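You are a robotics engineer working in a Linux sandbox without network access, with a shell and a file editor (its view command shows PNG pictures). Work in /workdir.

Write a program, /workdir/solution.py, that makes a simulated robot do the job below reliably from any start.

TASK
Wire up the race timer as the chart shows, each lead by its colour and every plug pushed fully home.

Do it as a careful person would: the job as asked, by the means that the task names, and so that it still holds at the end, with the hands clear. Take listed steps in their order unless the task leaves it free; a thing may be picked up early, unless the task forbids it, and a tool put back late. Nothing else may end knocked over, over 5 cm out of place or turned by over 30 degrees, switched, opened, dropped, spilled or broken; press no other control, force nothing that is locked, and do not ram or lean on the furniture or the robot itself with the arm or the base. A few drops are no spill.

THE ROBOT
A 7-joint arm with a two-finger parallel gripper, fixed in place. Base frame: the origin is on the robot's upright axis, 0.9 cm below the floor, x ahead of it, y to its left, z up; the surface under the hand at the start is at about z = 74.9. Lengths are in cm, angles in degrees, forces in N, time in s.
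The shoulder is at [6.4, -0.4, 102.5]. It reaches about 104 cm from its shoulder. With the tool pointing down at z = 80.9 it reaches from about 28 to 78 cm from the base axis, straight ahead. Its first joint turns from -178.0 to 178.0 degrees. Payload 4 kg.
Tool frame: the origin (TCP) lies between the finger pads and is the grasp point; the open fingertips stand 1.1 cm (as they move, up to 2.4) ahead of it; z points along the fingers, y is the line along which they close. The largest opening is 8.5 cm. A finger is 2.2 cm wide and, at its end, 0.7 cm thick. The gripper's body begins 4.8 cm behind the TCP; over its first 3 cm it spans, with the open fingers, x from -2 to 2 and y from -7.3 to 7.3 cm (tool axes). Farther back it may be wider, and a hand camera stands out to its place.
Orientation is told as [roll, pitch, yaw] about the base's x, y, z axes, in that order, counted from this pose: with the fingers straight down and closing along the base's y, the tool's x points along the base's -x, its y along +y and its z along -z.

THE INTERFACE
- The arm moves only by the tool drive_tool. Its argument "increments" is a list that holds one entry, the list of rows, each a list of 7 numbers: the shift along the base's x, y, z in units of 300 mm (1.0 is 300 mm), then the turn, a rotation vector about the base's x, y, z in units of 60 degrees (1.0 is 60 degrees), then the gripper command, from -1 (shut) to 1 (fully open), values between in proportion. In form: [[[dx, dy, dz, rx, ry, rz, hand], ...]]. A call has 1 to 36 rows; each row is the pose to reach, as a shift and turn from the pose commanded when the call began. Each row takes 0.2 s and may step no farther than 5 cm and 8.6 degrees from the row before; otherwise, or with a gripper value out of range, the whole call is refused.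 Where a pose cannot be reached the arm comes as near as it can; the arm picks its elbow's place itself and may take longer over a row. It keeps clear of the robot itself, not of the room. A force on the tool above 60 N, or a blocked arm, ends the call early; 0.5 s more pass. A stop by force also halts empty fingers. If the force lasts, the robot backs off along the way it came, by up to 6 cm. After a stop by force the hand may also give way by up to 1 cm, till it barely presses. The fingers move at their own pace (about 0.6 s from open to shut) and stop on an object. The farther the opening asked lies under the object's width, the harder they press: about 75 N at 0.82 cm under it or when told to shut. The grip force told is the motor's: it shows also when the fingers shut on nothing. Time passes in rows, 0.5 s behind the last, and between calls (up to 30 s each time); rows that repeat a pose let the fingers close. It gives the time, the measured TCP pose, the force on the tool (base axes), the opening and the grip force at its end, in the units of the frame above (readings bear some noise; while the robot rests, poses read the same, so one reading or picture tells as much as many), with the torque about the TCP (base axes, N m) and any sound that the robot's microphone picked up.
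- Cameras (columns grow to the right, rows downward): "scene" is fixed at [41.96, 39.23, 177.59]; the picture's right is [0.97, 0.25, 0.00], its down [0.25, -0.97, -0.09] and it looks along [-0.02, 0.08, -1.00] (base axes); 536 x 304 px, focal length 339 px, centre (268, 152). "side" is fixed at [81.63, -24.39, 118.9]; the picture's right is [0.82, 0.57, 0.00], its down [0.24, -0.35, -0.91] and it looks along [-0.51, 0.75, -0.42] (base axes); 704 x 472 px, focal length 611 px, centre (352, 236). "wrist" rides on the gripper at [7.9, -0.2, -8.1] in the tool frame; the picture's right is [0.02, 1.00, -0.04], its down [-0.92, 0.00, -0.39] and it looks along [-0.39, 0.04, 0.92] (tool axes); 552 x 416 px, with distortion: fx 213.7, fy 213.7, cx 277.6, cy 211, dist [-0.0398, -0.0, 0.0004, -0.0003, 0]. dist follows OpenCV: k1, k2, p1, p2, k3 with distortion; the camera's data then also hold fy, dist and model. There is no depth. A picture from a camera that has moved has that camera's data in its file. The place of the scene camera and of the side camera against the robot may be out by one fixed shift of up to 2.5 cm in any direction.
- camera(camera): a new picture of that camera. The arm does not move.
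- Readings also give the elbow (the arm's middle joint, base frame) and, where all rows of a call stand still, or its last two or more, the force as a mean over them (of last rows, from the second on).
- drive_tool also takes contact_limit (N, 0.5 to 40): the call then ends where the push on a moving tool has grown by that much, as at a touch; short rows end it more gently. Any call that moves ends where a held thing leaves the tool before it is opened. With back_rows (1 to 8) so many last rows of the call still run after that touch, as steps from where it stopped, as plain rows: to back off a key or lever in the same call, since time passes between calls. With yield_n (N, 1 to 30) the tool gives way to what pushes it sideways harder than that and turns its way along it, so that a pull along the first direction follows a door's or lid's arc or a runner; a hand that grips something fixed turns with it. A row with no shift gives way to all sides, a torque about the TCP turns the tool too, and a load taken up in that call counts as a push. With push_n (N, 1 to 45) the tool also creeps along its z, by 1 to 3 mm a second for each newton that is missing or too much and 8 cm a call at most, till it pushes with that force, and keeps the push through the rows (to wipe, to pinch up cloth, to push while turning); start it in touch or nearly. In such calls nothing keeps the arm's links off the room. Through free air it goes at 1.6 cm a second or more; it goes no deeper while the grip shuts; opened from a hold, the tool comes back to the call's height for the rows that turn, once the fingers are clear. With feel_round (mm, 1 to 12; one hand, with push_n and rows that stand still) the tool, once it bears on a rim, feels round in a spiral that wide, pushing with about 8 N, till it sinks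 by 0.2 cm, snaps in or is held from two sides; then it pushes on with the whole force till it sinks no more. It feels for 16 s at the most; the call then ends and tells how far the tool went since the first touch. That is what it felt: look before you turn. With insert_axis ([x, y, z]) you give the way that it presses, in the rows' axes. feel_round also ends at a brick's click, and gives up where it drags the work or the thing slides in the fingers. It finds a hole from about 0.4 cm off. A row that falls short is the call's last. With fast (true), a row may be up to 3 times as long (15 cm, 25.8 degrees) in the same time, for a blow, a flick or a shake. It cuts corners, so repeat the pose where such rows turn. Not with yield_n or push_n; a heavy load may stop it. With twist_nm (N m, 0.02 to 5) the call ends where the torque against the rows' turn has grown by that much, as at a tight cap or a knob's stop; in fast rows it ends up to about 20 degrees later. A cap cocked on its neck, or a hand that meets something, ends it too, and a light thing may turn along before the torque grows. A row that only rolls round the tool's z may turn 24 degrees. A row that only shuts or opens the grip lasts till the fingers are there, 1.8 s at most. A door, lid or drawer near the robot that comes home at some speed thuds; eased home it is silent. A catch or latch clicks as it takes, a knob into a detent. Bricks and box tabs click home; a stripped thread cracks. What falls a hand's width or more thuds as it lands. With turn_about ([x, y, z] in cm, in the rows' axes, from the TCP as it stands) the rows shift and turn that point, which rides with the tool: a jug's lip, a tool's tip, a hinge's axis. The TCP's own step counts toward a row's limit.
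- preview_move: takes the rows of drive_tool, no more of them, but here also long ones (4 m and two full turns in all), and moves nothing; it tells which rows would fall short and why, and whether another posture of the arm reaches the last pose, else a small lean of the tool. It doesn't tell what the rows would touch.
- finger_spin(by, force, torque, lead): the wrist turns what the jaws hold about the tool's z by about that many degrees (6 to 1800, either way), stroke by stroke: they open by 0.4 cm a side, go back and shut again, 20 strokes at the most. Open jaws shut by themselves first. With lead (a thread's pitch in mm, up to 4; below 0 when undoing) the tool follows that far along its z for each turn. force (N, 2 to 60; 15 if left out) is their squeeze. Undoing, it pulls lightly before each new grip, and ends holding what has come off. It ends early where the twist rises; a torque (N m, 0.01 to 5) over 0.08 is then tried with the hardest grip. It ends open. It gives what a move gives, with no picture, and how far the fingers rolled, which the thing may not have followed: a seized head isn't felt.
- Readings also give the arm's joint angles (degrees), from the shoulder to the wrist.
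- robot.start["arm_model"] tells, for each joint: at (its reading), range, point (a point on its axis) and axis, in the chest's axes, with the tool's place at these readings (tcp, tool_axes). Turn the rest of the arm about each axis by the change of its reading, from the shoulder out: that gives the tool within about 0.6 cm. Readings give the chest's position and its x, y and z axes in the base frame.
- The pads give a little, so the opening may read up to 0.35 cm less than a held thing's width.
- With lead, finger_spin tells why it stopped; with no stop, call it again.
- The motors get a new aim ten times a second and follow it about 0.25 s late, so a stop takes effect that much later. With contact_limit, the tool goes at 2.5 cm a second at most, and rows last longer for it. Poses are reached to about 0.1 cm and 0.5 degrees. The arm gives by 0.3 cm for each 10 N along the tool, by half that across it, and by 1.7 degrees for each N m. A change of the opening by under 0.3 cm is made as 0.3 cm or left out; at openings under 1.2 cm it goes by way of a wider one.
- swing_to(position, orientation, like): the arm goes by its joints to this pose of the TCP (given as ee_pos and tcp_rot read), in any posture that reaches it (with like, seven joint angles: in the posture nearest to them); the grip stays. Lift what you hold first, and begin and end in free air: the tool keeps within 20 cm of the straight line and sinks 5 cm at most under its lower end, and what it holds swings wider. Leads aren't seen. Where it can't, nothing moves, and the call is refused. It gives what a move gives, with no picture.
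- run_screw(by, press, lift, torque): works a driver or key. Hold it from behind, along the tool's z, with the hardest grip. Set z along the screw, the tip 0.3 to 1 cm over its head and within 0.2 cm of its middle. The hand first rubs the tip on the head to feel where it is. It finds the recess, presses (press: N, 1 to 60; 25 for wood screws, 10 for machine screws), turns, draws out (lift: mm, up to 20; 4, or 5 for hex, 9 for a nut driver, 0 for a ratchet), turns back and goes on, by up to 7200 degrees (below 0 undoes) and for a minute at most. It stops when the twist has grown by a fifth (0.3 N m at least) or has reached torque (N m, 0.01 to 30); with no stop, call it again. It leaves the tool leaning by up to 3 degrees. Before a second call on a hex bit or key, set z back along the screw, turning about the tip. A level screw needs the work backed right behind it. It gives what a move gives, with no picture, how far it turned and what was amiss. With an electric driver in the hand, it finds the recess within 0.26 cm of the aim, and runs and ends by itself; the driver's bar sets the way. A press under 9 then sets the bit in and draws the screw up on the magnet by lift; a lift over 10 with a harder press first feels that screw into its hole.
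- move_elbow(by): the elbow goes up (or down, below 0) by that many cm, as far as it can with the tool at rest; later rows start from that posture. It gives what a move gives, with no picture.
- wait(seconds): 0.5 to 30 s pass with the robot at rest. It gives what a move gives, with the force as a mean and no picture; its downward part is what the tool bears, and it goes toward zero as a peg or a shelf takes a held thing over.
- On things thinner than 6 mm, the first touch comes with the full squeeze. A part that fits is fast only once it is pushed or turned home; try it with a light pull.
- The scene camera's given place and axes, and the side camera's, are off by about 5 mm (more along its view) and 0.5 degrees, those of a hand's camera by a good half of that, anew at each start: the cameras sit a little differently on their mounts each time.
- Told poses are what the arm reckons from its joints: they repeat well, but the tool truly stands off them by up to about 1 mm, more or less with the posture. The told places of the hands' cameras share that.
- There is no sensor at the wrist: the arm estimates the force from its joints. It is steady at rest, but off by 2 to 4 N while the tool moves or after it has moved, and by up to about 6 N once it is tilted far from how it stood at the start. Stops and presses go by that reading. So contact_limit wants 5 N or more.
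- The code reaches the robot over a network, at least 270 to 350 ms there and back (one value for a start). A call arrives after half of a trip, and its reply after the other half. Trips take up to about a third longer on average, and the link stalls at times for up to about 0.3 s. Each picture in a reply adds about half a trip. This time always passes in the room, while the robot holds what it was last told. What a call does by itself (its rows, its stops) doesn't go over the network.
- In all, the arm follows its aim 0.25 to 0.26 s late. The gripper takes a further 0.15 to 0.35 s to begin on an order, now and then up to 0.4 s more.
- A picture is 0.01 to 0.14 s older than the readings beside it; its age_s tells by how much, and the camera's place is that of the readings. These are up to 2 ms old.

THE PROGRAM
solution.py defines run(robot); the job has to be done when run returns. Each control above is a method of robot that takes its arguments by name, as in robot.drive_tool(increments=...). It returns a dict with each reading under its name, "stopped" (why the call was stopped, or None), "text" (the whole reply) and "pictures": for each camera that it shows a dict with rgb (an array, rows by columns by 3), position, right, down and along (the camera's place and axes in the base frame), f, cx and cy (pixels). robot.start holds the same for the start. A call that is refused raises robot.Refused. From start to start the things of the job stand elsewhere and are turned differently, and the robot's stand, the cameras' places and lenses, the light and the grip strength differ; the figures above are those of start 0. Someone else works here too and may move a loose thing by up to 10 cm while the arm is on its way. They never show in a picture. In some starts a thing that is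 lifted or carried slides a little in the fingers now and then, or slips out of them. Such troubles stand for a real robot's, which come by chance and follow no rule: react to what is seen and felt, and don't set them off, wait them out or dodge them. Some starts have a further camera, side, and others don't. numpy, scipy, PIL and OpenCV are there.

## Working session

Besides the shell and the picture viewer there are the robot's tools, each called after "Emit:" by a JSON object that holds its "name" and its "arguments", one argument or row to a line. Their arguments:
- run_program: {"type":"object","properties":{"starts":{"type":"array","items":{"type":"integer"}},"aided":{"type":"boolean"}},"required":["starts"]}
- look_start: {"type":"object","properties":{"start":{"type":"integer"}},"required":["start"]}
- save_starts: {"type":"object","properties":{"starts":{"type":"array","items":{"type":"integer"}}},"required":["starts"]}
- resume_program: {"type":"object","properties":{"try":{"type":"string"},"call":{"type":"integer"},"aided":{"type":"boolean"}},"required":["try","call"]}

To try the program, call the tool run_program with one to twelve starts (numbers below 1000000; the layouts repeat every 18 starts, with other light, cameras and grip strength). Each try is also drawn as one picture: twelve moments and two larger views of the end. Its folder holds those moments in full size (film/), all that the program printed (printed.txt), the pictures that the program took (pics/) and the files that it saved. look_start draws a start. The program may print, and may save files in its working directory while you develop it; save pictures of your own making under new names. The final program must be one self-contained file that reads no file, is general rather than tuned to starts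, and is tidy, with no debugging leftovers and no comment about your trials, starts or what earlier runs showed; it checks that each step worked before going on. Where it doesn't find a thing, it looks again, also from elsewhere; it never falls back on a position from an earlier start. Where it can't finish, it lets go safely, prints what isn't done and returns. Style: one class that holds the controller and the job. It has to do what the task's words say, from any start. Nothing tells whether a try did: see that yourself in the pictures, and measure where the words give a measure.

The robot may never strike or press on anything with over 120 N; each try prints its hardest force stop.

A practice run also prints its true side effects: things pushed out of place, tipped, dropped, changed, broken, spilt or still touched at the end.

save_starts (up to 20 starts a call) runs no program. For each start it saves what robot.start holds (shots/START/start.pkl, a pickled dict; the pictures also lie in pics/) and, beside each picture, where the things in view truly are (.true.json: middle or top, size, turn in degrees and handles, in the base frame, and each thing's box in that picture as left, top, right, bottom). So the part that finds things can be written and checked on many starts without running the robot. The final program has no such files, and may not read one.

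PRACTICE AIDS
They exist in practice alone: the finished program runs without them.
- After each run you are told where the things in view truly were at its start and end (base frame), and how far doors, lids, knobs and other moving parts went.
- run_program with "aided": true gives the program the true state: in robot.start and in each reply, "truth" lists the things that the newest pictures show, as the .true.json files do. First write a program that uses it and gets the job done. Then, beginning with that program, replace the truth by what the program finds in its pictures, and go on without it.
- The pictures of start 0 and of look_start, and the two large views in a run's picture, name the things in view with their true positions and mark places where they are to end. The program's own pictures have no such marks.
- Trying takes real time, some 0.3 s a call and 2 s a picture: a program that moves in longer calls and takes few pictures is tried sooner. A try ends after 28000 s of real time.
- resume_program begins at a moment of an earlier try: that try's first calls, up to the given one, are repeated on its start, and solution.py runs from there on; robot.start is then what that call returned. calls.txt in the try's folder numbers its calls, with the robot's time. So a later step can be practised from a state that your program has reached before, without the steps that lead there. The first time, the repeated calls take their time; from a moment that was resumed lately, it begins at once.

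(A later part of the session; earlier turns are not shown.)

```bash
cd /workdir && ls && wc -l src/*.py && cat src/a_head.py src/b_arm.py
```

```text
__pycache__
base.py
brief.sh
core.py
dev.py
exp.py
geo.py
kin.py
ld.py
mk.sh
mont.py
o.txt
old
pics
runs
sh.sh
shots
solution.py
src
start0
t1.py
t10.py
t11.py
t12.py
t13.py
t14.py
t15.py
t2.py
t3.py
t4.py
t5.py
t6.py
t7.py
t8.py
t9.py
v
x1.py
  121 src/a_head.py
  235 src/b_arm.py
  110 src/c_cam.py
  185 src/d_row.py
  239 src/e_leads.py
  280 src/f_plan.py
  210 src/g_job.py
    3 src/z_tail.py
 1383 total
"""Wires up the race timer: each lead goes from its unit to the timer socket that the chart gives it.

Lengths are in cm and angles in degrees. A pose is a position and a matrix whose columns are its axes.
A plug's origin is the middle of its body and its z axis points along its pin.
"""
from itertools import combinations, permutations, product
from types import SimpleNamespace as Record

import cv2
import numpy as np
from scipy import ndimage
from scipy.optimize import least_squares
from scipy.spatial import cKDTree
from scipy.spatial.transform import Rotation

UP = np.array([0.0, 0.0, 1.0])
TOOL_DOWN = np.diag([-1.0, 1.0, -1.0])

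# The row of units: sockets and housings along it, counted from the timer's middle toward the START gate.
SOCKETS = {"GOAL": -35.5, "DISPLAY": -25.5, "D": -15.86, "C": -10.4,
           "B": 10.4, "A": 15.86, "SUPPLY": 25.5, "START": 35.5}
HOUSINGS = [(-35.5, 3.35, "red"), (-25.5, 4.35, "blue"), (0.0, 18.3, None), (25.5, 3.8, None), (35.5, 3.35, "green")]
HOUSING_HALF_DEPTH, HOUSING_HEIGHT, RING_RADIUS = 4.37, 4.16, 0.97
BENCH_FROM, BENCH_TO, ROUGH_BENCH_HEIGHT = (-13.0, -48.5), (60.0, 59.0), 74.9
ROOM_FROM, ROOM_TO = (-90.0, -75.0), (58.0, 61.0)

# The chart: its lines from the top down, each with its height on the board, its unit and its timer socket.
CHART_LINES = [(24.6, "SUPPLY", "A"), (19.4, "START", "B"), (14.2, "GOAL", "C"), (9.0, "DISPLAY", "D")]
CHART_HALF_WIDTH, CHART_HEIGHT, CHART_SLOPE = 22.0, 32.0, 60.0

# The leads: range of hue, pin length and pin radius by colour, and the plug body that they share.
HUES = {"red": (-30, 19), "yellow": (28, 85), "green": (100, 175), "blue": (195, 255)}
WARM = ("red", "yellow")
PINS = {"red": (3.05, 0.32), "yellow": (1.0, 0.27), "green": (3.05, 0.32), "blue": (1.47, 0.18)}
BODY_HALF, SEAT_GAP = np.array([0.725, 0.725, 1.5]), 0.15
BODY_ROUNDING, SLEEVE_LENGTH, SLEEVE_RADII, CORD_RADIUS = 0.26, 0.85, (0.42, 0.25), 0.19

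# The robot's own stand: the arm's column and the camera post, as (x, y, radius, top).
STAND_POSTS = [(6.0, 0.0, 7.0, 108.0), (-5.0, 18.5, 6.0, 200.0)]
FINGER_TIP, FINGER_HALF_WIDTH = 2.38, 1.1
OPEN, NARROW, HOLDING = 2.8, 2.1, 1.5
APPROACH, LIFT, RETREAT = 4.0, 3.0, 4.0

# What it costs to plug in with the pin at each slant to the fingers: at a small one the camera is in the cord's way.
SLANT_COSTS = {30: 5.0, 40: 3.5, 50: 1.8, 58: 0.6, 65: 0.0, 72: 0.0, 78: 0.6, 83: 1.5, 88: 3.0}

# Where the hand camera looks for a lead: along the row, beyond it, from which side and how much from the front.
SEARCH_VIEWS = [(0, 0, -50, 25), (0, 0, 0, 42), (0, 0, 50, 20), (14, 0, 20, 25), (-14, 0, -20, 25), (0, -9, 0, 5),
                (16, 6, 50, 40), (-16, 6, -50, 40), (8, -10, -40, 15), (-8, -10, 40, 15)]


class RaceTimerJob:
    """The controller and the job."""

    def __init__(self, robot):
        self.robot = robot
        self.random = np.random.default_rng(0)
        self.reading = robot.start
        self.aim_position, self.aim_axes = self.measured_pose()
        self.opening = min(float(robot.start["grip_width"]), 8.5)
        self.read_arm_model()
        self.read_hand_camera()
        self.bench = ROUGH_BENCH_HEIGHT
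        self.grey = np.ones(3)
        self.row = None
        self.chart = None
        self.sockets = {}
        self.wiring = {}
        self.seated = {}
        self.seated_axes = {}
        self.sounds = []
        self.layings = dict.fromkeys(SOCKETS, 0)
        self.misses = dict.fromkeys(HUES, 0)
        self.lead_points = {colour: np.zeros((0, 3)) for colour in HUES}

    # ------------------------------------------------------------------ geometry

    @staticmethod
    def unit(vectors):
        return vectors / np.maximum(np.linalg.norm(vectors, axis=-1, keepdims=True), 1e-9)

    @staticmethod
    def level(azimuth):
        """The level direction with this azimuth."""
        angle = np.radians(azimuth)
        return np.stack([np.cos(angle), np.sin(angle), np.zeros_like(angle)], -1)

    @staticmethod
    def azimuth(vectors):
        return np.degrees(np.arctan2(vectors[..., 1], vectors[..., 0]))

    @staticmethod
    def wrap(angle):
        return (angle + 180.0) % 360.0 - 180.0

    @staticmethod
    def turn(axis, angle):
        """Rotation matrices about the coordinate axis with this index."""
        angle = np.radians(angle)
        i, j = (axis + 1) % 3, (axis + 2) % 3
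        matrix = np.zeros(np.shape(angle) + (3, 3))
        matrix[..., axis, axis] = 1.0
        matrix[..., i, i] = matrix[..., j, j] = np.cos(angle)
        matrix[..., j, i] = np.sin(angle)
        matrix[..., i, j] = -np.sin(angle)
        return matrix

    @staticmethod
    def apply(matrices, vectors):
        return np.einsum("...ij,...j->...i", matrices, vectors)

    @staticmethod
    def box_distance(points, half):
        """Signed distance from a box about the origin."""
        over = np.abs(points) - half
        return np.linalg.norm(np.maximum(over, 0.0), axis=-1) + np.minimum(over.max(-1), 0.0)

    def leaning(self, heading, tilt):
        """Tool axes with the fingers raised by tilt from straight down toward heading, the camera on that side."""
        return self.turn(2, heading) @ self.turn(1, -np.asarray(tilt, float)) @ np.diag([1.0, -1.0, -1.0])

    # ------------------------------------------------------------------ kinematics

    def read_arm_model(self):
        """Takes the link lengths from the arm model, by turning every joint back to zero."""
        model = self.robot.start["arm_model"]
        points = np.array(list(model["point"]) + [model["tcp"]], float)
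        axes = self.unit(np.array(model["axis"], float))
        for j in range(7):
            back = Rotation.from_rotvec(-np.radians(model["at"][j]) * axes[j]).as_matrix()
            points[j + 1:] = (points[j + 1:] - points[j]) @ back.T + points[j]
            axes[j + 1:] = axes[j + 1:] @ back.T
        self.shoulder = np.array(self.robot.start["chest position"]) + [points[0, 0], points[0, 1], points[1, 2]]
        self.upper_arm = np.array([0.0, points[2, 1] - points[0, 1], points[3, 2] - points[1, 2]])
        self.forearm = np.array([0.0, points[5, 1] - points[2, 1], points[5, 2] - points[3, 2]])
        self.hand_length = points[7, 2] - points[5, 2]
        self.joint_range = np.array(model["range"], float)

    def forward(self, joints):
        """Tool position, tool axes and elbow for these joint angles."""
        upper = self.turn(2, joints[..., 0]) @ self.turn(1, joints[..., 1])
        lower = upper @ self.turn(2, -joints[..., 2]) @ self.turn(1, joints[..., 3])
        axes = lower @ self.turn(2, -joints[..., 4]) @ self.turn(1, joints[..., 5]) @ self.turn(2, 180 - joints[..., 6])
        elbow = self.shoulder + upper @ self.upper_arm
        return elbow + lower @ self.forearm + axes[..., 2] * self.hand_length, axes, elbow

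    def inverse(self, position, axes, swivel, flip):
        """Joint angles for a pose, given the third joint and the sign of the sixth; NaN where out of reach."""
        reach = position - axes[..., 2] * self.hand_length - self.shoulder
        (_, e, a), (_, f, b) = self.upper_arm, self.forearm
        q3 = np.radians(swivel)
        along, across = 2 * a * b, -2 * e * b * np.sin(q3)
        rest = (reach ** 2).sum(-1) - (a * a + b * b + e * e + f * f + 2 * e * f * np.cos(q3))
        with np.errstate(invalid="ignore"):
            q4 = np.degrees(np.arctan2(across, along) + np.arccos(rest / np.hypot(along, across)))
            bend = self.turn(2, -np.asarray(swivel, float)) @ self.turn(1, q4)
            arm = self.upper_arm + bend @ self.forearm
            q2 = np.degrees(np.arccos(reach[..., 2] / np.hypot(arm[..., 0], arm[..., 2]))
                            - np.arctan2(arm[..., 0], arm[..., 2]))
            q1 = self.wrap(self.azimuth(reach) - self.azimuth(self.apply(self.turn(1, q2), arm)))
            hand = np.swapaxes(self.turn(2, q1) @ self.turn(1, q2) @ bend, -1, -2) @ axes
            q5 = -np.degrees(np.arctan2(flip * hand[..., 1, 2], flip * hand[..., 0, 2]))
            q6 = flip * np.degrees(np.arccos(np.clip(hand[..., 2, 2], -1, 1)))
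            q7 = -np.degrees(np.arctan2(-flip * hand[..., 2, 1], flip * hand[..., 2, 0]))
        return np.stack(np.broadcast_arrays(q1, q2, np.asarray(swivel, float), q4, q5, q6, q7), -1)

    def inverse_near(self, position, axes, near):
        """Joint angles for a pose in the posture that is nearest to the given one."""
        first, second = (self.inverse(position, axes, near[..., 2], flip) for flip in (1, -1))
        nearer = np.abs(first - near).sum(-1) < np.abs(second - near).sum(-1)
        return np.where(nearer[..., None], first, second)

    def joint_room(self, joints):
        """Degrees left to the nearest joint stop; a stretched elbow counts as one."""
        room = np.minimum(joints - self.joint_range[:, 0], self.joint_range[:, 1] - joints).min(-1)
        return np.nan_to_num(np.minimum(room, joints[..., 3] - 12.0), nan=-99.0)

    # ------------------------------------------------------------------ clearance

    def hand_spheres(self, opening):
        """The hand as spheres in the tool frame: x, y, z, radius and the extra room that each should have."""
        inner = opening / 2
        finger = [(x, inner + 0.35, z, 0.35, 0.0) for x in (-0.8, 0.0, 0.8) for z in (2.05, 1.35, 0.5, -0.6)]
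        finger += [(x, inner + 0.95, z, 0.45, 0.0) for x in (-0.4, 0.4) for z in (1.3, 0.4, -0.6)]
        finger += [(0.0, inner + 1.2, -2.3, 1.3, 0.1), (0.0, inner + 2.3, -2.7, 1.1, 0.1),
                   (0.0, inner * 0.6 + 3.9, -4.4, 0.9, 0.2), (0.0, inner * 0.3 + 5.0, -5.7, 0.9, 0.2),
                   (0.0, 5.7, -7.1, 1.4, 0.2), (0.0, inner * 0.6 + 1.2, -5.2, 1.8, 0.2), (0.0, 2.5, -8.0, 2.0, 0.2),
                   (6.2, 3.3, -15.6, 1.6, 0.5), (-4.5, 0.8, -9.5, 1.4, 0.3), (-4.5, 0.8, -11.3, 1.4, 0.3)]
        middle = [(0.0, 0.0, z, 4.0, 0.4) for z in (-12.8, -16.0, -19.5, -23.0)]
        middle += [(0.0, 0.0, -27.0, 5.5, 0.8), (6.2, 0.0, -15.6, 1.6, 0.5), (5.5, 0.0, -11.5, 1.0, 0.3),
                   (*(self.lens_position + [0.5, 0.0, -1.9]), 2.0, 0.4)]
        return np.array(finger + [(x, -y, z, r, room) for x, y, z, r, room in finger] + middle)

    def housing_gap(self, points):
        local = (points - self.row.origin) @ self.row.axes
        return np.min([self.box_distance(local - middle, half) for middle, half, _ in self.row.boxes], 0)

    def bench_gap(self, points):
        """Distance from the bench; in front of its edge there is some room below."""
        above = points[..., 2] - self.bench
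        if not self.row:
            return above
        before = BENCH_FROM[0] - 1.5 - (points - self.row.origin) @ self.row.away
        return np.minimum(np.hypot(above, np.maximum(before, 0.0)), above + np.clip(before, 0.0, 5.0))

    def chart_gap(self, points):
        """Distance from the chart, taken as a wedge that includes its stand."""
        local = (points - self.chart.origin) @ self.chart.axes
        outside = np.stack([np.abs(local[..., 0]) - self.chart.half_width, local[..., 2],
                            points[..., 2] - self.bench - 29.0], -1)
        return np.linalg.norm(np.maximum(outside, 0.0), axis=-1) + np.minimum(outside.max(-1), 0.0)

    def solid_gap(self, points):
        """Distance from the units, the seated plugs, the chart, the walls and the robot's stand."""
        gap = np.full(points.shape[:-1], 99.0)
        plugs = [(*self.sockets[name][:2], 1.0, self.sockets[name][2] + 4.2) for name in self.seated]
        for x, y, radius, top in STAND_POSTS + plugs:
            gap = np.minimum(gap, np.maximum(np.hypot(points[..., 0] - x, points[..., 1] - y) - radius,
                                             points[..., 2] - top))
        if self.row:
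            local = (points - self.row.origin) @ self.row.axes[:, :2]
            gap = np.min([gap, self.housing_gap(points), np.minimum(local - ROOM_FROM, ROOM_TO - local).min(-1)], 0)
        if self.chart:
            gap = np.minimum(gap, self.chart_gap(points) - 0.8)
        return gap

    def hand_gaps(self, position, axes, opening, leads):
        """The hand's least distance from solid things and from the given points of leads."""
        spheres = self.hand_spheres(opening)
        centres = position[..., None, :] + spheres[:, :3] @ np.swapaxes(axes, -1, -2)
        radii = spheres[:, 3] + spheres[:, 4]
        above = self.bench_gap(centres) + np.where(spheres[:, 4] > 0, 0.0, 0.6)
        solid = (np.minimum(self.solid_gap(centres), above) - radii).min(-1)
        return solid, self.lead_gap(centres, radii, leads)

    @staticmethod
    def lead_gap(centres, radii, leads):
        if len(leads) == 0:
            return np.full(centres.shape[:-2], 9.0)
        distance = cKDTree(leads).query(np.nan_to_num(centres), distance_upper_bound=9.0)[0]
        return np.minimum((distance - radii).min(-1), 9.0)

    def arm_gap(self, joints):
        """The least distance of the arm's links from solid things."""
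        position, axes, elbow = self.forward(joints)
        wrist = position - axes[..., 2] * self.hand_length
        centres = np.stack([self.shoulder + (elbow - self.shoulder) * t for t in (0.5, 0.65, 0.8)]
                           + [elbow + (wrist - elbow) * t for t in np.linspace(0, 1, 6)], -2)
        gap = np.minimum(self.solid_gap(centres), self.bench_gap(centres)) - 7.0
        return np.nan_to_num(gap.min(-1), nan=-99.0)

    def posture_gaps(self, joints, opening, leads):
        position, axes, _ = self.forward(joints)
        solid, soft = self.hand_gaps(position, axes, opening, leads)
        return np.fmin(solid, self.arm_gap(joints)), soft

    def leads_except(self, colour=None):
        return np.vstack([points for name, points in self.lead_points.items() if name != colour])

    def keep_out(self, colour=None):
        """The points of the other leads, with the cord that must stand up from each of their seated plugs."""
        columns = [self.sockets[name] + np.outer(np.arange(4, 11), UP) for name in self.seated
                   if self.seated[name] != colour]
        return np.vstack(columns + [self.leads_except(colour)])

    # ------------------------------------------------------------------ motion

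    def measured_pose(self):
        axes = Rotation.from_euler("xyz", self.reading["tcp_rot"], degrees=True).as_matrix() @ TOOL_DOWN
        return np.array(self.reading["ee_pos"], float), axes

    def joints(self):
        return np.array(self.reading["joint angles"], float)

    def force(self):
        return np.array(self.reading["wrist_force"], float)

    def take_reading(self, reading):
        self.reading = reading
        self.sounds += [sound for sound in ("pop", "snap") if sound in str(reading.get("heard"))]

    def drive(self, position=None, axes=None, opening=None, step=2.0, rest=0, **options):
        """Moves the tool in a straight line; tells whether it went all the way."""
        position = self.aim_position if position is None else position
        axes = self.aim_axes if axes is None else axes
        self.opening = self.opening if opening is None else opening
        shift = position - self.aim_position
        spin = Rotation.from_matrix(axes @ self.aim_axes.T).as_rotvec(degrees=True)
        count = min(int(max(np.linalg.norm(shift) / step, np.linalg.norm(spin) / 5.0)) + 1, 36 - rest)
        shares = list(np.arange(1, count + 1) / count) + [1.0] * rest
        rows = [np.r_[shift * share / 30.0, spin * share / 60.0, self.opening / 4.25 - 1.0].tolist() for share in shares]
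        self.take_reading(self.robot.drive_tool(increments=[rows], **options))
        stopped = self.reading["stopped"] or ""
        if "on the row's line" in stopped:
            share = np.clip((self.measured_pose()[0] - self.aim_position) @ shift / max(shift @ shift, 1e-9), 0, 1)
            self.aim_position = self.aim_position + shift * share
            self.aim_axes = Rotation.from_rotvec(spin * share, degrees=True).as_matrix() @ self.aim_axes
            return False
        if stopped or "push_n" in options or "out of reach" in self.reading["text"]:
            self.aim_position, self.aim_axes = self.measured_pose()
            return False
        self.aim_position, self.aim_axes = position, axes
        return True

    def swing(self, joints):
        """Moves the arm by its joints; tells whether it arrived."""
        position, axes, _ = self.forward(joints)
        angles = Rotation.from_matrix(axes @ TOOL_DOWN).as_euler("xyz", degrees=True)
        try:
            self.take_reading(self.robot.swing_to(position=position.tolist(), orientation=angles.tolist(),
                                                  like=joints.tolist()))
        except self.robot.Refused:
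            return False
        arrived = not self.reading["stopped"] and np.linalg.norm(self.measured_pose()[0] - position) < 0.6
        self.aim_position, self.aim_axes = (position, axes) if arrived else self.measured_pose()
        return arrived

    @staticmethod
    def between(corners, count):
        """Evenly spaced points on each leg of a path."""
        shares = np.linspace(0, 1, count)[:, None]
        return np.concatenate([a + (b - a) * shares for a, b in zip(corners[:-1], corners[1:])])

    def travel(self, goal):
        """Takes the empty hand to a posture, by a detour where something is in between."""
        start, leads = self.joints(), self.keep_out()
        shoulder, halfway = np.eye(7)[1], (start + goal) / 2
        routes = [[start, goal]] + [[start, halfway - shoulder * lift, goal] for lift in (8, 16, 26)]
        routes += [[start] + [end - shoulder * lift for end, lift in ((start, first), (goal, last)) if lift] + [goal]
                   for first, last in ((10, 0), (0, 10), (10, 10), (20, 10), (10, 20), (22, 22))]
        routes += [[start, start - shoulder * 15, halfway - shoulder * 25 + detour, goal - shoulder * 15, goal]
                   for detour in self.random.normal(size=(30, 7)) * [25, 10, 0, 20, 0, 0, 0]]
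        end_solid, end_soft = self.posture_gaps(np.array([start, goal]), self.opening, leads)
        best, best_lack = None, np.inf
        for route in routes:
            joints = self.between(route, 24)
            solid, soft = self.posture_gaps(joints, self.opening, leads)
            beyond = np.maximum(np.abs(joints[:, None] - [start, goal]).max(-1) - 5.0, 0.0) * 0.1
            if (self.joint_room(joints).min() < min(2.0, self.joint_room(start))
                    or (solid < np.minimum((end_solid - 0.15 + beyond).min(-1), 1.5)).any()):
                continue
            lack = (np.minimum((end_soft - 0.3 + beyond).min(-1), 2.0) - soft).max()
            if lack < best_lack - 0.2:
                best, best_lack = route, lack
            if lack <= 0:
                break
        if best is None:
            return False
        for origin, corner in zip(best[:-1], best[1:]):
            stops = np.linspace(origin, corner, int(np.abs(corner - origin)[:6].max() / 60.0) + 2)
            for last, stop in zip(stops[:-1], stops[1:]):
                if not self.swing(stop):
                    self.swing(last)
                    return False
        return True
```

```bash
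cd /workdir && cat src/c_cam.py src/d_row.py
```

```text
    # ------------------------------------------------------------------ cameras

    def read_hand_camera(self):
        """Notes where the hand camera sits on the tool and which way each of its pixels looks."""
        self.mount_error = np.zeros(6)
        view = self.make_view(self.robot.start["pictures"]["wrist"])
        position, axes = self.measured_pose()
        self.lens_position = axes.T @ (view.position - position)
        height, width = view.rgb.shape[:2]
        pixels = np.stack(np.meshgrid(np.arange(width), np.arange(height)), -1).astype(float)
        matrix = np.array([[view.focal[0], 0, view.centre[0]], [0, view.focal[1], view.centre[1]], [0, 0, 1]])
        flat = cv2.undistortPointsIter(pixels.reshape(-1, 1, 2), matrix, view.distortion, None, None, (3, 20, 1e-6))
        self.pixel_rays = self.unit(np.dstack([flat.reshape(height, width, 2), np.ones((height, width))]))

    def make_view(self, picture):
        axes = Rotation.from_matrix(np.array([picture["right"], picture["down"], picture["along"]], float).T).as_matrix()
        view = Record(rgb=np.asarray(picture["rgb"]), told=(np.array(picture["position"], float), axes),
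                      focal=np.array([picture["f"], picture.get("fy", picture["f"])], float),
                      centre=np.array([picture["cx"], picture["cy"]]) - 0.5,
                      distortion=np.array(picture.get("dist", np.zeros(5)), float),
                      tool=self.measured_pose(), opening=float(self.reading["grip_width"]), layers=None)
        self.place_view(view, self.mount_error)
        return view

    @staticmethod
    def place_view(view, error):
        position, axes = view.told
        view.position = position + axes @ error[:3]
        view.axes = axes @ Rotation.from_rotvec(error[3:], degrees=True).as_matrix()

    def photo(self):
        return self.make_view(self.robot.camera(camera="wrist")["pictures"]["wrist"])

    @staticmethod
    def project(view, points):
        """Pixels and depths of points; those behind the camera or far beside it come out off the picture."""
        local = (points - view.position) @ view.axes
        depth = np.maximum(local[..., 2], 1e-3)
        x, y = local[..., 0] / depth, local[..., 1] / depth
        square = np.minimum(x * x + y * y, 4.0)
        k1, k2, p1, p2, k3 = view.distortion
        gain = 1 + square * (k1 + square * (k2 + square * k3))
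        pixels = np.stack([x * gain + 2 * p1 * x * y + p2 * (square + 2 * x * x),
                           y * gain + p1 * (square + 2 * y * y) + 2 * p2 * x * y], -1) * view.focal + view.centre
        return np.where((square < 4.0)[..., None], pixels, -99.0), depth

    @staticmethod
    def in_picture(view, pixels, border=0):
        size = np.array(view.rgb.shape[1::-1])
        return ((pixels >= border) & (pixels <= size - 1 - border)).all(-1)

    @staticmethod
    def sample(image, pixels):
        """The image's values at a two-dimensional array of pixels."""
        return cv2.remap(image, pixels.astype(np.float32), None, cv2.INTER_LINEAR, borderMode=cv2.BORDER_REPLICATE)

    def look_at(self, target, distance, earlier=(), spread=1.0, wish=None, colour=None):
        """Takes a picture of a point from a free spot: from a new side, or with the tool near the wished axes."""
        count = 500
        uniform = self.random.uniform
        axes = (self.leaning(self.azimuth(target - self.shoulder) + uniform(-80, 80, count), uniform(-15, 55, count))
                @ self.turn(0, uniform(-25, 25, count)))
        sight = (self.turn(1, -8 + spread * uniform(-12, 12, count))
                 @ self.turn(0, spread * uniform(-30, 30, count)))[..., 2]
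        ranges = distance * uniform(1.0, 1.5, count)
        position = target - self.apply(axes, self.lens_position + sight * ranges[:, None])
        joints = self.inverse_near(position, axes, np.array([0, 0, 0, 0, 0, 60, 0.0]))
        usable = self.joint_room(joints) > 4
        joints, axes, ranges, sight = joints[usable], axes[usable], ranges[usable], self.apply(axes, sight)[usable]
        solid, soft = self.posture_gaps(joints, self.opening, self.keep_out())
        slant = np.degrees(np.arccos(-sight[:, 2]))
        score = (-0.15 * np.abs(joints - self.joints()).max(-1) - 25 * (ranges / distance - 1)
                 - np.maximum(slant - 42, 0) - 15 * np.maximum(3 - soft, 0))
        if wish is not None:
            score -= np.degrees(Rotation.from_matrix(axes @ wish.T).magnitude())
        elif earlier:
            before = self.unit(target - np.array([view.position for view in earlier]))
            score += np.minimum(np.degrees(np.arccos(np.clip(sight @ before.T, -1, 1))).min(-1), 42)
        else:
            score -= 0.5 * slant
        if colour:
            score -= 60 * self.hidden_share(target, target - sight * ranges[:, None], colour)
        for best in [k for k in np.argsort(-score) if solid[k] > 2.0][:4]:
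            if self.travel(joints[best]):
                return self.photo()
        return self.photo()

    def housing_hits(self, origins, rays, grown=0.0):
        """For each housing, how far along the rays it is met; infinite where it is missed."""
        start = (origins - self.row.origin) @ self.row.axes
        way = rays @ self.row.axes
        inverse = 1.0 / np.where(np.abs(way) < 1e-9, 1e-9, way)
        hits = []
        for middle, half, _ in self.row.boxes:
            centre, slack = (middle - start) * inverse, (half + grown) * np.abs(inverse)
            enter, leave = (centre - slack).max(-1), (centre + slack).min(-1)
            hits.append(np.where((enter < leave) & (leave > 0), enter, np.inf))
        return hits

    def hidden_share(self, target, eyes, colour):
        """How much of a plug at the target is behind a housing, or in front of one of its colour, from each eye."""
        points = target + np.array(list(product((-1.5, 0, 1.5), (-1.5, 0, 1.5), (0.0,))))
        offsets = points - eyes[:, None]
        hits = self.housing_hits(eyes[:, None], self.unit(offsets))
        hidden = np.min(hits, 0) < np.linalg.norm(offsets, axis=-1)
        for hit, (_, _, paint) in zip(hits, self.row.boxes):
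            if paint == colour:
                hidden |= np.isfinite(hit)
        return hidden.mean(-1)

    # ------------------------------------------------------------------ the units and the chart

    def ring_scores(self, view, middle, half_size, grain):
        """How much each point of a level square looks like a socket: a pale ring round a dark hole."""
        rim = int(1.4 / grain)
        steps = np.arange(-int(half_size / grain) - rim, int(half_size / grain) + rim + 1) * grain
        points = middle + np.stack([*np.meshgrid(steps, steps), np.zeros((len(steps),) * 2)], -1)
        pixels, _ = self.project(view, points)
        patch = self.sample(np.sqrt(view.rgb.min(-1).astype(np.float32)), pixels)
        radius = np.hypot(*np.mgrid[-rim:rim + 1, -rim:rim + 1]) * grain
        ring = np.clip((RING_RADIUS - radius) / 0.2 + 0.5, 0, 1) * np.clip((radius - 0.33) / 0.2 + 0.5, 0, 1)
        scores = cv2.matchTemplate(patch - patch.mean(), ring.astype(np.float32), cv2.TM_CCOEFF_NORMED)
        inner = np.s_[rim:-rim, rim:-rim]
        contrast = (ndimage.maximum_filter(patch, 2 * rim) - ndimage.minimum_filter(patch, 2 * rim))[inner]
        return scores * (self.in_picture(view, pixels[inner], 6) & (contrast > 1.0)), points[inner]

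    @staticmethod
    def socket_places(size):
        """Where the sockets lie along the row; the timer's own spread with its size."""
        return np.array([place * (size if len(name) == 1 else 1.0) for name, place in SOCKETS.items()])

    def match_row(self, view):
        """Looks for the pattern of eight sockets in one picture; gives how many fit, its middle, way and size."""
        middle = np.array([*self.shoulder[:2], self.bench + HOUSING_HEIGHT])
        scores, points = self.ring_scores(view, middle, 90.0, 0.2)
        peaks = (scores == ndimage.maximum_filter(scores, 9)) & (scores > 0.45)
        order = np.argsort(-scores[peaks])[:40]
        rings, weights = points[peaks][order], scores[peaks][order]
        a, b = np.triu_indices(len(rings), 1)
        spans = np.linalg.norm(rings[b] - rings[a], axis=-1)
        best = Record(score=0.0, count=0)
        for size in np.arange(0.9, 1.07, 0.015):
            places = self.socket_places(size)
            for first, second in combinations(places, 2):
                pairs = np.flatnonzero((spans > 15) & (np.abs(spans / (second - first) - 0.98) < 0.08))
                if len(pairs) == 0:
                    continue
                ways = (rings[b[pairs]] - rings[a[pairs]]) / (second - first)
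                spots = rings[a[pairs], None] + (places - first)[:, None] * ways[:, None]
                misses = np.linalg.norm(spots[:, :, None] - rings, axis=-1)
                fits = (weights * np.clip(1.5 - misses / 0.4, 0, 1)).max(-1)
                k = fits.sum(-1).argmax()
                if fits[k].sum() > best.score:
                    middle = view.position + (spots[k].mean(0) - view.position) / np.linalg.norm(ways[k])
                    best = Record(score=fits[k].sum(), count=int((fits[k] > 0.25).sum()), middle=middle,
                                  way=self.unit(ways[k]), size=size)
        return best

    def set_row(self, middle, way, size):
        """The row's frame: x away from the robot, y along the row, its origin level with the sockets."""
        away = np.cross(way, UP)
        away *= np.sign(away @ (middle - self.shoulder))
        boxes = [(np.array([0.0, place, -HOUSING_HEIGHT * size]),
                  np.array([HOUSING_HALF_DEPTH, half, HOUSING_HEIGHT]) * size, paint) for place, half, paint in HOUSINGS]
        self.row = Record(origin=middle, axes=np.array([away, way, UP]).T, size=size, boxes=boxes,
                          away=away, way=way, heading=float(self.azimuth(away)))
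        self.bench = middle[2] - HOUSING_HEIGHT * size
        self.sockets = {name: middle + way * place for name, place in zip(SOCKETS, self.socket_places(size))}

    def find_row(self):
        """Finds the row roughly: in the first pictures, or else by panning the hand camera high over the bench."""
        def views():
            for name in ("scene", "wrist"):
                yield self.make_view(self.robot.start["pictures"][name])
            here = self.azimuth(self.aim_position - self.shoulder)
            for heading in sorted(range(-60, 91, 30), key=lambda heading: abs(heading - here)):
                position = self.shoulder + self.level(heading) * 36 + UP * 7
                if self.travel(self.inverse(position, self.leaning(heading, 18), 0.0, 1)):
                    yield self.photo()
                    yield self.make_view(self.robot.camera(camera="scene")["pictures"]["scene"])

        for view in views():
            match = self.match_row(view)
            if match.count < 6:
                continue
            across = np.cross(match.way, UP)
            spots = np.array([[match.middle + match.way * (end + a) + across * b
                               for a in (-2.2, 2.2) for b in (-1, 0, 1)] for end in (SOCKETS["START"], SOCKETS["GOAL"])])
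            paint = np.median(self.sample(view.rgb, self.project(view, spots)[0]), 1) + 1.0
            greenness = paint[:, 1] / paint[:, 0]
            self.set_row(match.middle, match.way * np.sign(greenness[0] - greenness[1]), match.size)
            yield

    def find_ring(self, view, guess, reach):
        """The pixel of the socket near the guessed point, or None."""
        scores, points = self.ring_scores(view, guess, reach, 0.05)
        i, j = np.unravel_index(scores.argmax(), scores.shape)
        if scores[i, j] < 0.68 or min(i, j) == 0 or max(i, j) == len(scores) - 1:
            return None
        shift = [(low - high) / (2 * (low + high - 2 * peak) - 1e-9)
                 for low, peak, high in (scores[i, j - 1:j + 2], scores[i - 1:i + 2, j])]
        pixel = self.project(view, points[i, j] + np.array([*shift, 0.0]) * 0.05)[0]
        return pixel if self.in_picture(view, pixel, 14) else None

    def adjust_row(self, views, reach):
        """Fits the row and the hand camera's mounting to the sockets in the pictures; tells whether they agree."""
        sightings = [(view, index, pixel) for view in views for index, point in enumerate(self.sockets.values())
                     for pixel in [self.find_ring(view, point, reach)] if pixel is not None]
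        if len(sightings) < 6:
            return False
        start = np.r_[self.row.origin, self.azimuth(self.row.way), self.row.size, self.mount_error]

        def misses(x):
            for view in views:
                self.place_view(view, x[5:])
            points = x[:3] + np.outer(self.socket_places(x[4]), self.level(x[3]))
            errors = [self.project(view, points[index])[0] - pixel for view, index, pixel in sightings]
            return np.r_[np.ravel(errors) / 0.4, x[5:8] / 0.2, x[8:] / 0.3, (x[2] - start[2]) / 2.0]

        fit = least_squares(misses, start, loss="soft_l1", f_scale=1.5, x_scale="jac")
        self.set_row(fit.x[:3], self.level(fit.x[3]), fit.x[4])
        self.mount_error = fit.x[5:]
        return np.median(np.abs(misses(fit.x)[:-7])) < 2.0 and len(sightings) >= 2 * len(views)

    def chart_pose(self, guesses):
        """Origin (middle of the lower edge) and axes of the board for rows of: away, along, turn."""
        origin = self.row.origin + guesses[..., :2] @ self.row.axes.T[:2]
        origin[..., 2] = self.bench
        return origin, self.turn(2, self.row.heading - 90 + guesses[..., 2]) @ self.turn(0, CHART_SLOPE)

    def read_chart(self, view):
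        """Finds the chart by its four coloured lines and reads which colour joins which sockets."""
        tints, brightness = self.tints(view)
        gaps = np.dstack([ndimage.distance_transform_edt(tint < 0.25 * brightness + 4) for tint in tints.values()])
        heights = [line[0] for line in CHART_LINES]
        on = np.array([(x, y, 0.0) for y in heights for x in np.linspace(-7.7, 6.9, 8)])
        off = np.array([(x, y + rise, 0.0) for y in heights for x, rise in ((-9.5, 0), (8.7, 0), (-4, -1.8), (4, -1.8))])

        def gaps_at(guesses, points):
            origin, axes = self.chart_pose(guesses)
            pixels, depth = self.project(view, origin[:, None] + points @ np.swapaxes(axes, 1, 2) * guesses[:, 3:, None])
            found = self.sample(gaps, pixels) * (depth / view.focal[0])[..., None]
            return np.where(self.in_picture(view, pixels)[..., None], np.minimum(found, 3.0), 3.0)

        def judge(guesses):
            lines = gaps_at(guesses, on).reshape(len(guesses), 4, -1, 4).mean(2)
            stray = np.maximum(0.6 - gaps_at(guesses, off).min(-1), 0).mean(-1)
            return lines.min(2).mean(1) + lines.min(1).mean(1) + 2 * stray, lines

        guesses = np.array(list(product(np.arange(12, 46, 1.5), np.arange(-30, 31, 2.5), range(-35, 36, 7), [1.0])))
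        for width in (1.0, 0.7, 0.5, 0.3, 0.2, 0.1):
            leaders = guesses[np.argsort(judge(guesses)[0])[:20]]
            guesses = np.repeat(leaders, 60, 0) + self.random.normal(size=(1200, 4)) * [1.0, 1.5, 4.0, 0.02] * width
            guesses = np.vstack([leaders, guesses])
            guesses[:, 3] = np.clip(guesses[:, 3], 0.9, 1.1)
        costs, lines = judge(guesses)
        best = costs.argmin()
        colours = [list(HUES)[k] for k in lines[best].argmin(1)]
        if costs[best] > 0.5 or len(set(colours)) < 4:
            return False
        origin, axes = self.chart_pose(guesses[best])
        self.chart = Record(origin=origin, axes=axes, half_width=CHART_HALF_WIDTH * guesses[best, 3])
        self.wiring = {colour: line[1:] for colour, line in zip(colours, CHART_LINES)}
        return True

    def find_chart(self):
        for aside, tilt, height in ((0, 55, 32), (20, 50, 32), (-20, 50, 32), (0, 42, 40)):
            heading = self.azimuth(self.row.origin + self.row.away * 30 - self.shoulder)
            position = self.shoulder + self.level(heading + aside) * 47
            position[2] = self.bench + height
            joints = self.inverse_near(position, self.leaning(heading - aside, tilt), np.zeros(7))
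            if self.travel(joints) and self.read_chart(self.photo()):
                return True
        return False

    def survey(self):
        """Finds the sockets and the chart, and calibrates the hand camera on the sockets."""
        for _ in self.find_row():
            view = self.look_at(self.row.origin, 40, spread=0.2, wish=self.leaning(self.row.heading, 12))
            match = self.match_row(view)
            if match.count >= 5:
                self.set_row(match.middle, match.way * np.sign(match.way @ self.row.way), match.size)
                break
        else:
            return False
        if not self.find_chart():
            return False
        views = [view]
        for along, turned, tilt in ((20, 55, 5), (22, -20, 40), (14, -65, 10), (-20, -55, 5), (-22, 20, 40), (-14, 65, 10)):
            target = self.row.origin + self.row.way * along
            wish = self.leaning(self.azimuth(target - self.shoulder) + turned, tilt)
            views.append(self.look_at(target, 21, spread=0.3, wish=wish))
            self.adjust_row(views, 1.5)
        return self.adjust_row(views, 0.5)
```

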